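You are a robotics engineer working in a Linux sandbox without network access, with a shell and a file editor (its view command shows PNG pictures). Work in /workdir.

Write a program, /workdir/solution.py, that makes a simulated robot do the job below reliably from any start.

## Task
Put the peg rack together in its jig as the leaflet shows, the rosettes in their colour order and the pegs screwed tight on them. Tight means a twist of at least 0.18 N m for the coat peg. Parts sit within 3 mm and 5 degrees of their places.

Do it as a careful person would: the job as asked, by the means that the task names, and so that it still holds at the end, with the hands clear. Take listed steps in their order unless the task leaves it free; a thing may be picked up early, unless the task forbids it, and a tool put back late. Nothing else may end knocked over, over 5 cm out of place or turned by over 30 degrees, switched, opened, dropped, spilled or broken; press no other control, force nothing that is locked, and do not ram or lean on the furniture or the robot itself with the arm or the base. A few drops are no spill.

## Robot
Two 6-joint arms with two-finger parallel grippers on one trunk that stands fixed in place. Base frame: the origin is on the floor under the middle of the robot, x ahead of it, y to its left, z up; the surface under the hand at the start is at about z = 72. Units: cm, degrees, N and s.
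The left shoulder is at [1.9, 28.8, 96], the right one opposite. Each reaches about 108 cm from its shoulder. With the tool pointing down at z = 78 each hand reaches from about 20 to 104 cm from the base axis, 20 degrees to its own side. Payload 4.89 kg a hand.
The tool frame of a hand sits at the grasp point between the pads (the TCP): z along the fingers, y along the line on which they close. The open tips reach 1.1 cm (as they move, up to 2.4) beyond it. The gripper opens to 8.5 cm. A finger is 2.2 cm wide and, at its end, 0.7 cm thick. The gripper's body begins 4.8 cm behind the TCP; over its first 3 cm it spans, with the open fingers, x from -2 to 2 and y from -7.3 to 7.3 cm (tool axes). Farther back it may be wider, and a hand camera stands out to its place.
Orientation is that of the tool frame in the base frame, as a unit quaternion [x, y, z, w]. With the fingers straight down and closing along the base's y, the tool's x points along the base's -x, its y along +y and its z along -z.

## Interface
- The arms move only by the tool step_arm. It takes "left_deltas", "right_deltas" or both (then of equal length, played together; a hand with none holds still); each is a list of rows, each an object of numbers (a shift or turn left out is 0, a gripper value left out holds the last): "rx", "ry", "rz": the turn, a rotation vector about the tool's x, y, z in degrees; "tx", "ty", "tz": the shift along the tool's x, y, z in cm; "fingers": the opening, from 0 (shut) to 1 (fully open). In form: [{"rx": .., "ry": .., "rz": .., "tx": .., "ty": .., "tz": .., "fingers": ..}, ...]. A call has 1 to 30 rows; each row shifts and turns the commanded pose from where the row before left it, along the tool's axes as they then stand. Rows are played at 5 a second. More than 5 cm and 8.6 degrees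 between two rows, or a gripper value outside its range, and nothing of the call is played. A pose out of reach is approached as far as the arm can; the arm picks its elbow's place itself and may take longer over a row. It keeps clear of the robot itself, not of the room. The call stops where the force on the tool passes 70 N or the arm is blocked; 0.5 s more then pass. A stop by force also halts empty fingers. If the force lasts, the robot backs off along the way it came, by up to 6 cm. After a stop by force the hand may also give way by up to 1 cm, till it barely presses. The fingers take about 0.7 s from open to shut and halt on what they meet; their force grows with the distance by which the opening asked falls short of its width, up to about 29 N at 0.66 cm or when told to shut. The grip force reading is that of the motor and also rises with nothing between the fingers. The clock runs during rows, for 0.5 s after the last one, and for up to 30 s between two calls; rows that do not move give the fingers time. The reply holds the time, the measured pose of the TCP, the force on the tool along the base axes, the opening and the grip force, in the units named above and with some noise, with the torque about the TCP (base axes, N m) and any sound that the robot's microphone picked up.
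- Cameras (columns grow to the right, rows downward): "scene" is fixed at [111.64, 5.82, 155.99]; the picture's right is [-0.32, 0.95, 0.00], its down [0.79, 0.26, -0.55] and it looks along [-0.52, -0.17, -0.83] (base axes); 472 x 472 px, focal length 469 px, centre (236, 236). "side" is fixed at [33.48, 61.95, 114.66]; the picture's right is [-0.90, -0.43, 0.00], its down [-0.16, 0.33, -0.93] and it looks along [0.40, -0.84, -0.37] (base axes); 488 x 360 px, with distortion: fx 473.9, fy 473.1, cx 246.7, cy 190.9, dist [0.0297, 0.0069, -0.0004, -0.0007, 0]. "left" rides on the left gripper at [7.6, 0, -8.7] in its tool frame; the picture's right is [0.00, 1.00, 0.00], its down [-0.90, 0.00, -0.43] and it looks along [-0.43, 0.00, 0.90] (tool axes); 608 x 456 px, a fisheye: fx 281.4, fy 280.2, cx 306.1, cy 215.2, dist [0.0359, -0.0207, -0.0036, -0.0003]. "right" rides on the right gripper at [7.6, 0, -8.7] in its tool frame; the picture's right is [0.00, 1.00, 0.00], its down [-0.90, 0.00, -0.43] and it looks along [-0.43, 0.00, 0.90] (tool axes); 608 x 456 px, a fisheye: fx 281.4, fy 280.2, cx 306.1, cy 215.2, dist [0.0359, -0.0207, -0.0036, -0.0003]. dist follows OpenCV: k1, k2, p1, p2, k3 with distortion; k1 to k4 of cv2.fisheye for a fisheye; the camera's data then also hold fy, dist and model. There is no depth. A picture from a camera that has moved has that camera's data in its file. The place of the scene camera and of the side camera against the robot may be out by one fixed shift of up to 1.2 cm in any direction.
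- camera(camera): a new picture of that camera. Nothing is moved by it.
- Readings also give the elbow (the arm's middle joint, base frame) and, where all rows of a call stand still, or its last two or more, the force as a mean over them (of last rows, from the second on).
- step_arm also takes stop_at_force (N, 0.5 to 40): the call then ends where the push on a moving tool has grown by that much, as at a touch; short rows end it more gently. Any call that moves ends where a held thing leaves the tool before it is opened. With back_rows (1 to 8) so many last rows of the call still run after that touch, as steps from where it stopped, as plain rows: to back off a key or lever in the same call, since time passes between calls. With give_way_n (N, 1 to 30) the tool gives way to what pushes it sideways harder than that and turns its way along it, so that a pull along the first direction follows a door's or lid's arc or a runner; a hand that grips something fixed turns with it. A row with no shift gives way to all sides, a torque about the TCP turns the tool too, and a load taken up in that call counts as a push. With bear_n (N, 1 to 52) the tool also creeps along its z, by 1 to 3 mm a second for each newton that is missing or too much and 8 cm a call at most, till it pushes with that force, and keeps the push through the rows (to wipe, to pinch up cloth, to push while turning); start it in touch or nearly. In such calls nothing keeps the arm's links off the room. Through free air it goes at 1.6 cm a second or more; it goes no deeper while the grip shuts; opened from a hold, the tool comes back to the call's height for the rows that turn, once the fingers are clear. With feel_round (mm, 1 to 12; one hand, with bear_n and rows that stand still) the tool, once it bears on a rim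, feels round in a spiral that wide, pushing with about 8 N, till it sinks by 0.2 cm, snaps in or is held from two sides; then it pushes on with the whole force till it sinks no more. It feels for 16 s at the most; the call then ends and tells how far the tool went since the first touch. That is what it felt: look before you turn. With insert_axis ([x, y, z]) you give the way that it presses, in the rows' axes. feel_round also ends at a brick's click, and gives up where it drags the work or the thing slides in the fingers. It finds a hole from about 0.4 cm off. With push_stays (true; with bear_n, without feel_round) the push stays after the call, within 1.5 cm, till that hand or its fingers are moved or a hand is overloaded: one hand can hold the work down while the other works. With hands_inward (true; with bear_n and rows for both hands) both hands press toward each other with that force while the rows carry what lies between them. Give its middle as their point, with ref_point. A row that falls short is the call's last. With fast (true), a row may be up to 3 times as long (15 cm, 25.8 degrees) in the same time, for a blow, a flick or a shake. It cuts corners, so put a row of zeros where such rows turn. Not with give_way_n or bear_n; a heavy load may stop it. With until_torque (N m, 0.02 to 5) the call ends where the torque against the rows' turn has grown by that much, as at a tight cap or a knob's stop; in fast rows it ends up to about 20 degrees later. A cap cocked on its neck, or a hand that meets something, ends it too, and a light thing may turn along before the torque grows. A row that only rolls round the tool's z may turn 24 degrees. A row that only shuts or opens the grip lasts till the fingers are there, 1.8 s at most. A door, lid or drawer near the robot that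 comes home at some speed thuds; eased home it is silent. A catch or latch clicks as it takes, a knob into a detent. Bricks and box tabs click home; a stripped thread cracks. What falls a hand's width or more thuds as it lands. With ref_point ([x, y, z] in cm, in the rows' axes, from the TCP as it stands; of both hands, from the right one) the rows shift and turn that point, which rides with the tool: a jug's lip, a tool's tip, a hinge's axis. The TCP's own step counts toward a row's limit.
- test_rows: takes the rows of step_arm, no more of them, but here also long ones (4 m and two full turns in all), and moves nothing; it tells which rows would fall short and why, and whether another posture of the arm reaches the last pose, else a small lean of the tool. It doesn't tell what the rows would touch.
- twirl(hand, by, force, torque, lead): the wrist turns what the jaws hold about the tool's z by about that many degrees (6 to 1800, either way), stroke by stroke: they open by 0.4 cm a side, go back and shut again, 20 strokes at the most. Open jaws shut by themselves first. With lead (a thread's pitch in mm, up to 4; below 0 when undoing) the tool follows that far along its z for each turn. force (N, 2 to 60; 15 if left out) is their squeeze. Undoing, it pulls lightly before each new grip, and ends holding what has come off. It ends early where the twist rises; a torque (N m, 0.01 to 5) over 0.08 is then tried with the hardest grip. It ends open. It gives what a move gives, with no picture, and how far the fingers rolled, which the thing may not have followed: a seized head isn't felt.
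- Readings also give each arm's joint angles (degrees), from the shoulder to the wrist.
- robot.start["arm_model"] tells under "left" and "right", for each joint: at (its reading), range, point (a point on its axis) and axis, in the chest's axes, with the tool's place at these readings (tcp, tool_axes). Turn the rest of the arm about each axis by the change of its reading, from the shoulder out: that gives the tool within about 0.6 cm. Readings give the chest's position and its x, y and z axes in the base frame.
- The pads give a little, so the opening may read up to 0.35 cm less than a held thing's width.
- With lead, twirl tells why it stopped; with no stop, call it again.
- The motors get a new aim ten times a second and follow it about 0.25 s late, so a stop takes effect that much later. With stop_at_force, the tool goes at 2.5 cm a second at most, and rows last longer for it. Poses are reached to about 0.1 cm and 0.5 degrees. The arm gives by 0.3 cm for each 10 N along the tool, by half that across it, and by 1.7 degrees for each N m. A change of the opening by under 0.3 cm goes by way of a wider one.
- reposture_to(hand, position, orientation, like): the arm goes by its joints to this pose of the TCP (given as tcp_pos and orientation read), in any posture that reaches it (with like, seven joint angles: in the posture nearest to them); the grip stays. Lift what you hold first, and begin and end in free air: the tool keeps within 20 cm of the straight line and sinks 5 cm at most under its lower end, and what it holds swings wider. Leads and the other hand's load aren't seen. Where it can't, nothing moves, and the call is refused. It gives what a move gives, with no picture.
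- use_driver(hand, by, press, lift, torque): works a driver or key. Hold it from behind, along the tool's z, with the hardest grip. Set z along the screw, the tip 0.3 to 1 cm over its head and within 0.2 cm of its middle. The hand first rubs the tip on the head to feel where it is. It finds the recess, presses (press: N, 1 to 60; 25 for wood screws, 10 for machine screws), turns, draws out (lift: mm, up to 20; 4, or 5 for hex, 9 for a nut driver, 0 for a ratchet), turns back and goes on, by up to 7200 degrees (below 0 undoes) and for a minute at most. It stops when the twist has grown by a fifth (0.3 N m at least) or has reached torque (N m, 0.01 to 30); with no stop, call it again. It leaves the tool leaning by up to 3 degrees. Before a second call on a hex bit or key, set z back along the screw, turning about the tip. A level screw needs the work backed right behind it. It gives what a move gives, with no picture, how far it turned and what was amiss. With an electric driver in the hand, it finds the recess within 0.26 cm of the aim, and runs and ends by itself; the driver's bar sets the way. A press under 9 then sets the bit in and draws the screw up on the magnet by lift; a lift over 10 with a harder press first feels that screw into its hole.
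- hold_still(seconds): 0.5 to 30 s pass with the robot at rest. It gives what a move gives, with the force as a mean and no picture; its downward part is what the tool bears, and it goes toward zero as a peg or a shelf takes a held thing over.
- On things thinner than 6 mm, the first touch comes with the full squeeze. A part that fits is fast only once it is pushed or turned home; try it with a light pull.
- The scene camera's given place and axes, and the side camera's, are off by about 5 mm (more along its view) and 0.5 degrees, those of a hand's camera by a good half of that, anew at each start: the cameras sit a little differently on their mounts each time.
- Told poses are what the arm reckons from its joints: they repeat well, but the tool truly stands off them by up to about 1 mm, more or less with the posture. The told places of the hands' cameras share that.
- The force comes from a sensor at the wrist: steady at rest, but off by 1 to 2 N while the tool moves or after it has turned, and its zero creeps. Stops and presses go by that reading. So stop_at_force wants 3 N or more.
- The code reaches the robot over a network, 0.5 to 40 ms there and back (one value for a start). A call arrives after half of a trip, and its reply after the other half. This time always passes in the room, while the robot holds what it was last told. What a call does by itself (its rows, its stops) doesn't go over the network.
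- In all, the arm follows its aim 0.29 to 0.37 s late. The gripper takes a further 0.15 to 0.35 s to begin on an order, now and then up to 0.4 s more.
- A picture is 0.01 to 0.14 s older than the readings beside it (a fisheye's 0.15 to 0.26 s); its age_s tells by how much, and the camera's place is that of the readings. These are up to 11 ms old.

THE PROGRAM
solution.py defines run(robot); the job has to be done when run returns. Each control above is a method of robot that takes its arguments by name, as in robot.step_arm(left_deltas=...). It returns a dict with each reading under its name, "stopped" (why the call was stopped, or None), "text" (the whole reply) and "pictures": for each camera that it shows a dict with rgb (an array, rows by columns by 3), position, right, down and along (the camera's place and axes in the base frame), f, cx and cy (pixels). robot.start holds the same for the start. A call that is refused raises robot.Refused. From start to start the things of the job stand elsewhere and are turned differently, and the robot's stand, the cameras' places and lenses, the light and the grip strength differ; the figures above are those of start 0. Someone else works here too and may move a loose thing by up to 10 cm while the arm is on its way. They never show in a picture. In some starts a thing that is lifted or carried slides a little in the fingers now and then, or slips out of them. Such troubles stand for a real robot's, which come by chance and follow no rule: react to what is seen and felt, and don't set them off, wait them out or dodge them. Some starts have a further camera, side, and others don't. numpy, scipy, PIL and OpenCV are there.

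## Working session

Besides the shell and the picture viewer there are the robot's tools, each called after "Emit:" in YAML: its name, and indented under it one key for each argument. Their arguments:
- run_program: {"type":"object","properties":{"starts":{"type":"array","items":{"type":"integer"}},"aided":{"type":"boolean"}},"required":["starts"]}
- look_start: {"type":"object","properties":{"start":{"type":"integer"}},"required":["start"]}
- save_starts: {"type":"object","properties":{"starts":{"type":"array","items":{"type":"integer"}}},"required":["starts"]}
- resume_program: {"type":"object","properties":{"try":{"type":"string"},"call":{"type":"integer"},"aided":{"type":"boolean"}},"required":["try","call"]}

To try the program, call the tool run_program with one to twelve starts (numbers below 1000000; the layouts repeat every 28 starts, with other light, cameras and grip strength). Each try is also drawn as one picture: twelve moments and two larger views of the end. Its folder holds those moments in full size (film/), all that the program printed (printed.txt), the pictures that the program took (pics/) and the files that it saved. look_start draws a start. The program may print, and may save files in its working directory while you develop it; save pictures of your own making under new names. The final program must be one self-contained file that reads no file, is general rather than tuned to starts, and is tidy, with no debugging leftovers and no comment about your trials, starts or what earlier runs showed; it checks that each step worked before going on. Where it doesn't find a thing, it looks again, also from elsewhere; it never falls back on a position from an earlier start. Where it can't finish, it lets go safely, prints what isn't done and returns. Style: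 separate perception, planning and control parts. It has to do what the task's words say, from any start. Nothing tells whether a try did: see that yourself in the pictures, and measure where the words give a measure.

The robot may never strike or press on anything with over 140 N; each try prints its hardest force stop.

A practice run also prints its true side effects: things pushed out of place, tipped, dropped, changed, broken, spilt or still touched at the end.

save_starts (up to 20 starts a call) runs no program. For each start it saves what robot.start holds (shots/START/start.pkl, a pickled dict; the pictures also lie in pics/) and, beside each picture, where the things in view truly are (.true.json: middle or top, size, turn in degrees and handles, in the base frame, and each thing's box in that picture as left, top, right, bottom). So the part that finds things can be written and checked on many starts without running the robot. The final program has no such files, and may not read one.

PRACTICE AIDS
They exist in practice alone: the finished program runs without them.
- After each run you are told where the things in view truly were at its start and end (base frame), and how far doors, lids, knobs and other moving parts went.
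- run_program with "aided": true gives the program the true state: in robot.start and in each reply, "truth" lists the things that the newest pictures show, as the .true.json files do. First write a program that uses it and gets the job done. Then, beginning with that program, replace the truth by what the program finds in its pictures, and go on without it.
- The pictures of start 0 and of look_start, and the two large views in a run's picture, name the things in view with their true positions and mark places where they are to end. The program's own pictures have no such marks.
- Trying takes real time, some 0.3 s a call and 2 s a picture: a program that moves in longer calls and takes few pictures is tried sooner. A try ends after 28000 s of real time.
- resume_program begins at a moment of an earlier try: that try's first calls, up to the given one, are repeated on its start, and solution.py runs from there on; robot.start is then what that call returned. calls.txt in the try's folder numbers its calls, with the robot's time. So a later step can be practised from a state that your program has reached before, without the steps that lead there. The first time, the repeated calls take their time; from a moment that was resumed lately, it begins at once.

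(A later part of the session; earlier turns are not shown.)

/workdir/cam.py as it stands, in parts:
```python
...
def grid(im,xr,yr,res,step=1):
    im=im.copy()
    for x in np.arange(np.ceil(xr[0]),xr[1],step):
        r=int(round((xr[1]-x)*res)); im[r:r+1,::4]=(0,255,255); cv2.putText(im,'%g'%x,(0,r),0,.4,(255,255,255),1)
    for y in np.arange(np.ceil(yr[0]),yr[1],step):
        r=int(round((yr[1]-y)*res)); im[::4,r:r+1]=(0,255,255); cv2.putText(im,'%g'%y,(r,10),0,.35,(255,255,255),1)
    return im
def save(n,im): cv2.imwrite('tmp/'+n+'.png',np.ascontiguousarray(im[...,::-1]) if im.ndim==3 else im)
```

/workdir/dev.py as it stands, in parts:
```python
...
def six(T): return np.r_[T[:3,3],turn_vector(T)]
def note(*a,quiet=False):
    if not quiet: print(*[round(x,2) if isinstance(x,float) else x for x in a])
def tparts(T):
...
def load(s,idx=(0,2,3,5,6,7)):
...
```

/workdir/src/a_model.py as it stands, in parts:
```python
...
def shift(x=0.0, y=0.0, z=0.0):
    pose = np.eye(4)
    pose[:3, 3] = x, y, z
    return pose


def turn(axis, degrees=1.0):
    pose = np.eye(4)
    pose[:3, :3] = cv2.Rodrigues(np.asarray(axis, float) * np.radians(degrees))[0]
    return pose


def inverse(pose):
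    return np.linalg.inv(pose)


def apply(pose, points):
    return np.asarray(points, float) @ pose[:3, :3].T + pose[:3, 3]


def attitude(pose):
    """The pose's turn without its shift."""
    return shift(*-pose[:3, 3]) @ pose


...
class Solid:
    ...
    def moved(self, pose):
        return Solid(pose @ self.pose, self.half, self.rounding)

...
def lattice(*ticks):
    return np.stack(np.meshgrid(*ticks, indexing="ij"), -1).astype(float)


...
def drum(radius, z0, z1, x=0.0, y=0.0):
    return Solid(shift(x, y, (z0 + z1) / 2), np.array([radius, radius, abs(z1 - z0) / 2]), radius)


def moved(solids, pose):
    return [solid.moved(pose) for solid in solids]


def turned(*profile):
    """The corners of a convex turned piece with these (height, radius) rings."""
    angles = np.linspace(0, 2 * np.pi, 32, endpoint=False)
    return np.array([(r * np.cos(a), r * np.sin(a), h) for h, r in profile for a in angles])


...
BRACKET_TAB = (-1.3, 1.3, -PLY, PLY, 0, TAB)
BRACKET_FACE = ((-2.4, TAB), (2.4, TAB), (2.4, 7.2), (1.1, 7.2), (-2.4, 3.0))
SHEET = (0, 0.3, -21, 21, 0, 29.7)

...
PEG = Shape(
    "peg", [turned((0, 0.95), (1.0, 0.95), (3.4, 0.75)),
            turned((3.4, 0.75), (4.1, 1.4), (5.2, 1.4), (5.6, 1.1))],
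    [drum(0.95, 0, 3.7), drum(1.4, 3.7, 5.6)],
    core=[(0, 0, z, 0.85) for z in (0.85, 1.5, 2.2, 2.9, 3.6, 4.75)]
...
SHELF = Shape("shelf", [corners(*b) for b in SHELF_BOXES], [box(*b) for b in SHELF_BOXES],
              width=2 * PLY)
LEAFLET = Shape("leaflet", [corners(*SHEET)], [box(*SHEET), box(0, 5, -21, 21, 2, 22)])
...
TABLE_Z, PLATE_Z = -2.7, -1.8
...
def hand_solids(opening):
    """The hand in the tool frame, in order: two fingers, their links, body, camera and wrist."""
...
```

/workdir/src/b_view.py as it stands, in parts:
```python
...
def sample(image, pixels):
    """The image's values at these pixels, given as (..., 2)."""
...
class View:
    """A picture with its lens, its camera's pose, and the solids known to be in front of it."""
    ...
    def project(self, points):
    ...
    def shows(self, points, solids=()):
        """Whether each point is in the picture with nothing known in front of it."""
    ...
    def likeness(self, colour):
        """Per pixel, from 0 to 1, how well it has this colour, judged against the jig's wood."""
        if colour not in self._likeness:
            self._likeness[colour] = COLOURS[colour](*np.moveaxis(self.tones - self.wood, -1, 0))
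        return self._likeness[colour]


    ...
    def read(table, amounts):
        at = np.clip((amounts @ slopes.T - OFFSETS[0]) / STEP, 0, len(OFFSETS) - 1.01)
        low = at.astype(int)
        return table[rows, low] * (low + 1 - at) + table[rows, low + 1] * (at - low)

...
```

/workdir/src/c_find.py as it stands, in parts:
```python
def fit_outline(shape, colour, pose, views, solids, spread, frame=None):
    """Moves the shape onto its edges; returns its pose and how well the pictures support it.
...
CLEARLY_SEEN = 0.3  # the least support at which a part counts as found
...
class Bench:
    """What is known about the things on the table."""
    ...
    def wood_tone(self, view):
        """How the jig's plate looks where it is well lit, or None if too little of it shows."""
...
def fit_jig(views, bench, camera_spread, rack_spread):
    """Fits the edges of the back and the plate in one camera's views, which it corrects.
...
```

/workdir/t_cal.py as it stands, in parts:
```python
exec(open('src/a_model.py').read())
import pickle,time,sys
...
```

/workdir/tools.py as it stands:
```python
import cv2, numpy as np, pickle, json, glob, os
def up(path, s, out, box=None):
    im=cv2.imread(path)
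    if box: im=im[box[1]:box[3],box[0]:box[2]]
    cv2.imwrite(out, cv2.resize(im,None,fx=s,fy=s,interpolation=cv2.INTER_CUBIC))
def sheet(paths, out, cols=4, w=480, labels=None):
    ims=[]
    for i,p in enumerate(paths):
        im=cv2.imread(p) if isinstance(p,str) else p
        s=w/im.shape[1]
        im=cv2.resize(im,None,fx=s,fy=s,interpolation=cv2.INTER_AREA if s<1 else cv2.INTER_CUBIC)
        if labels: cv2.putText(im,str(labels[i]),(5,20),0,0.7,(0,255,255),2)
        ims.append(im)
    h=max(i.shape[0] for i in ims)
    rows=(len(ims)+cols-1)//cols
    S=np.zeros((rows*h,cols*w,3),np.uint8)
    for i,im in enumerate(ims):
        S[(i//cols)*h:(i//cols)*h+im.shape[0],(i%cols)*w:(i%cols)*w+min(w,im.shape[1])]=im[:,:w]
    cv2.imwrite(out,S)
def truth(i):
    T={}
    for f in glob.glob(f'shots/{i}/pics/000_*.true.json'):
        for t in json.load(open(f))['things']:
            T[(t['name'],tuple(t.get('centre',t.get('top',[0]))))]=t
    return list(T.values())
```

View /workdir/tmp/b.png

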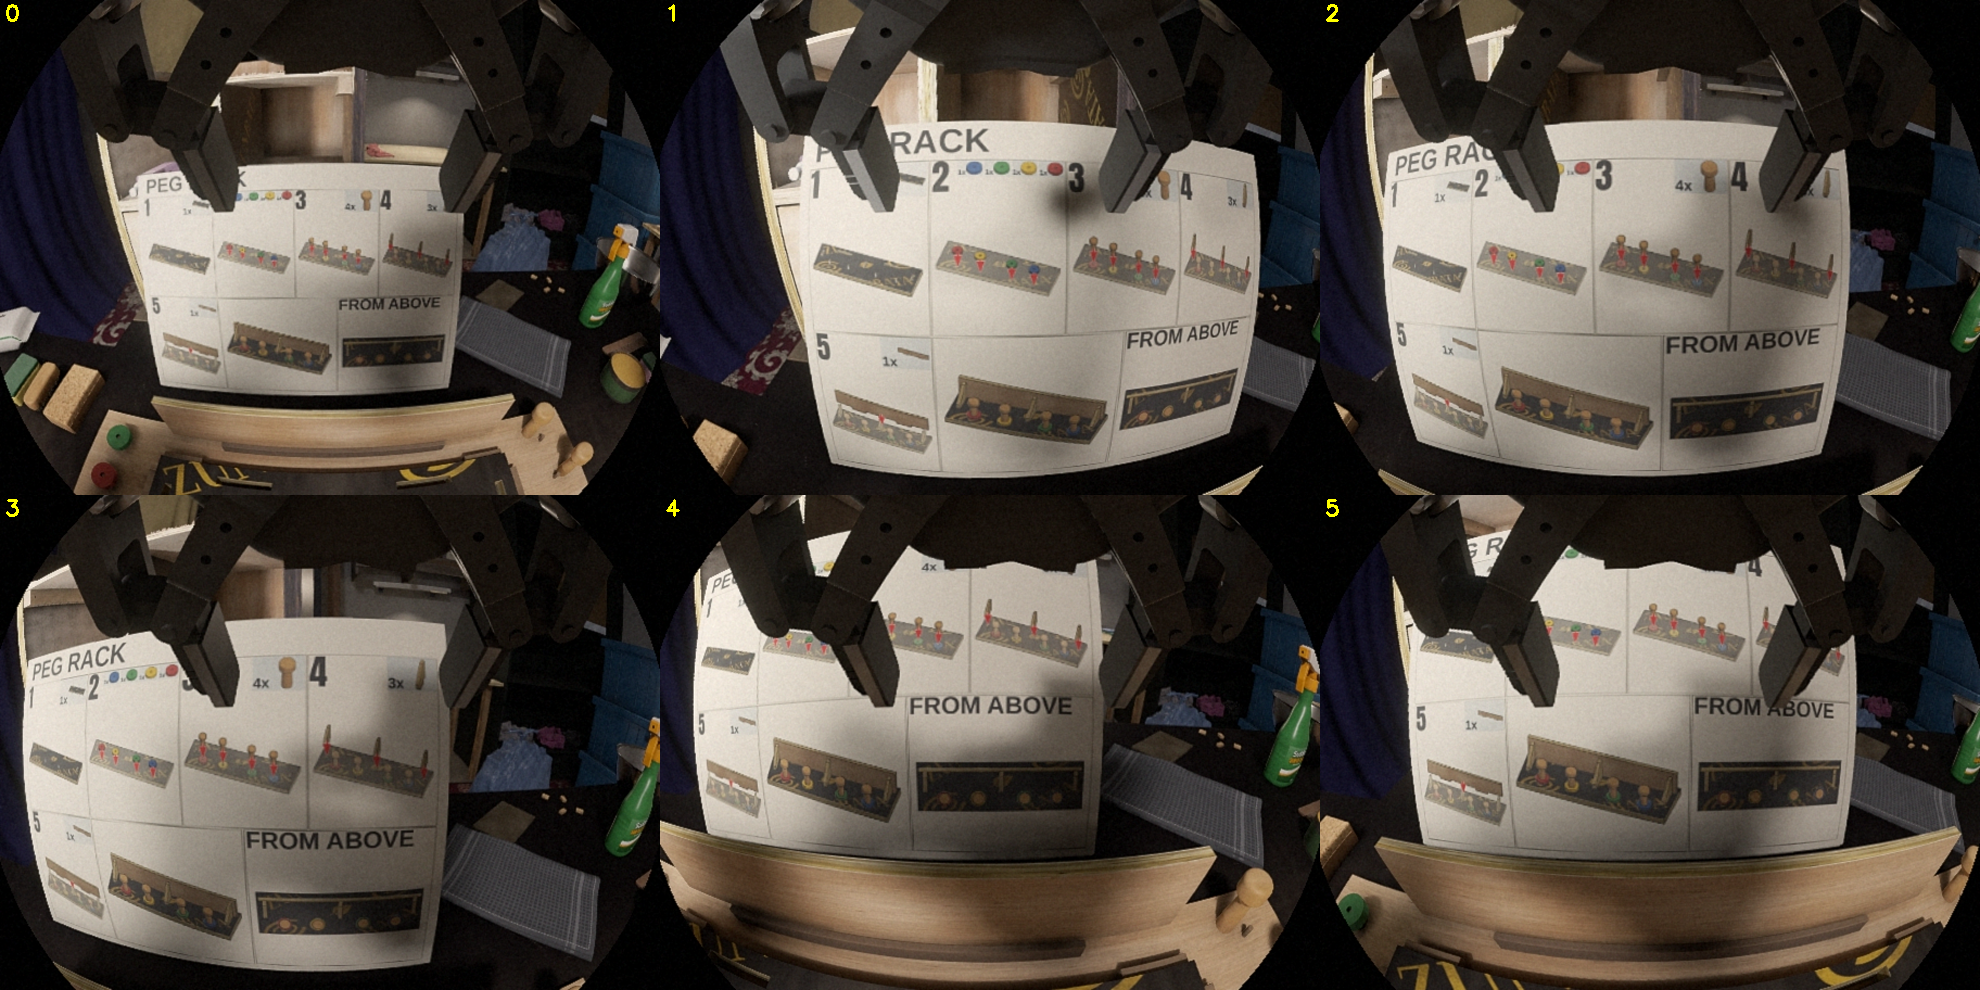

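```bash
cd /workdir && python3 - <<'EOF'
s=open('src/a_model.py').read()
s=s.replace('''    "peg", [turned((0, 0.95), (1.0, 0.95), (3.4, 0.75)),
            turned((3.4, 0.75), (4.1, 1.4), (5.2, 1.4), (5.6, 1.1))],
    [drum(0.95, 0, 3.7)''','''    "peg", [turned((0, 0.9), (3.4, 0.82)), turned((3.4, 0.82), (4.1, 1.4), (5.2, 1.4), (5.6, 1.2))],
    [drum(0.9, 0, 3.7)''').replace("(1.1, 7.2), (-2.4, 3.0))","(1.15, 7.2), (-2.4, 2.85))")
open('src/a_model.py','w').write(s)
open('src/c_find.py','a').write('''

def find_leaflet(views, bench):
    """The pose of the white sheet that leans behind the jig, or None."""
    def border(margin):
        across = np.linspace(SHEET[2] + 2, SHEET[3] - 2, 9)
        return ([(0, y, margin) for y in across]
                + [(0, y, z) for y in (SHEET[2] + margin, SHEET[3] - margin) for z in range(2, 20, 3)])

    places = apply(bench.rack, lattice(np.arange(12, 32), np.arange(-25, 26), [TABLE_Z]).reshape(-1, 3))
    solids = [s for part in bench.parts if part.shape is SHELF and part.pose is not None
              for s in moved(SHELF.solids, part.pose)]
    guesses = []
    for yaw in range(-24, 25, 4):
        pose = attitude(bench.rack) @ turn(Z, yaw) @ turn(Y, LEAFLET_LEAN)
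        points = places[:, None, None] + apply(pose, [border(1.0), border(-1.0)])
        seen = np.array([view.shows(points, solids) for view in views])
        white = np.array([sample(view.likeness("paper"), view.project(points)) for view in views])
        inside, outside = ((seen * white).sum((0, 3)) / (seen.sum((0, 3)) + 5)).T
        best = np.argmax(inside - outside)
        guesses.append(((inside - outside)[best], shift(*places[best]) @ pose))
    pose = max(guesses, key=lambda guess: guess[0])[1]
    pose, support = fit_outline(LEAFLET, "paper", pose, views, bench.solids(), (0.7, 0.7, 0, 0, 0, 3))
    note("leaflet", support, six(inverse(bench.rack) @ pose))
    return pose if (support or 0) > CLEARLY_SEEN else None
''')
s=open('src/a_model.py').read()
s=s.replace("SHEET = (0, 0.3, -21, 21, 0, 29.7)","SHEET, LEAFLET_LEAN = (0, 0.3, -21, 21, 0, 29.7), 20")
open('src/a_model.py','w').write(s)
EOF
cat >> dev.py <<'EOF'
NOM=shift(7.62,0,-8.68)@turn(Y,-25.5)@turn(Z,90)
def mk2(p,w=8.5):
    v=View(p); v.tool=v.pose@inverse(NOM); v.blockers=moved(hand_solids(w)[:-2],v.tool); return v
EOF
cat > t_lf.py <<'EOF'
exec(open('dev.py').read())
V=[mk2(p) for p in pickle.load(open('runs/004_start0/shots.pkl','rb'))]
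b=Bench(shift(73.5,-8,74.7),tparts(truth(0)))
last=None
for v in V:
    w=b.wood_tone(v); v.wood=last=last if w is None else w
m,r,s=fit_jig(V,b,(.35,.35,.35,.5,.5,.5),(.1,.1,0,0,0,.1)); print(six(m),s)
t=time.time(); p=find_leaflet(V[:6],b); print(time.time()-t)
p=b.rack@shift(19,5,-2.7)@turn(Y,20) if p is None else p
for i in range(2):
    p,s=fit_outline(LEAFLET,'paper',p,V[:6],b.solids(),(.7,.7,.3,0,3,3)); print(s,six(inverse(b.rack)@p))
def rect(v,p,res=30):
    P=lattice([0],np.arange(22,-22,-1/res),np.arange(31,-1,-1/res))[0].transpose(1,0,2)
    return np.uint8(sample(v.rgb,v.project(apply(p,P))))
a=rect(V[1],p,45);c=rect(V[5],p,45)
save('a',grid(np.vstack([a[:800],c[800:]]),(-1,31),(-22,22),45,2))
for i in range(28): print([(t['centre'],t['size'],t['yaw']) for t in truth(i) if 'leaf' in t['name'] or 'instr' in t['name']]) if i in (5,12,22,20,26,23) else 0
for s in (5,12,22,48,54,51):
    b,V,T=load(s); b.parts=T; find_leaflet(V,b)
EOF
python3 t_lf.py | grep -v "left\|right"
```

```text
[ 0.59 -0.21 -0.14 -0.12 -0.01  0.12] 0.44795848989317216
leaflet 0.44 [18.33  4.51 -2.7  -0.15 20.    0.85]
4.117720365524292
0.5215299263519512 [17.99  4.52 -1.97 -0.12 21.99  0.78]
0.5309151949363481 [17.99  4.53 -1.97 -0.12 22.    0.77]
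[]
[]
[]
[]
[([91.2, 14.5, 86.2], [42.0, 15.5, 28.3], -89.0)]
[]
leaflet 0.61 [16.62  8.13 -2.7  -0.99 19.98  5.6 ]
leaflet 0.64 [13.74  6.02 -2.7  -0.03 20.    0.18]
leaflet 0.76 [18.31 10.74 -2.7  -0.1  20.    0.59]
leaflet 0.48 [15.19 12.61 -2.7  -0.05 20.    0.29]
leaflet 0.65 [13.18  5.55 -2.7   0.08 20.   -0.46]
leaflet 0.52 [15.01 12.49 -2.7  -0.15 20.    0.85]
```

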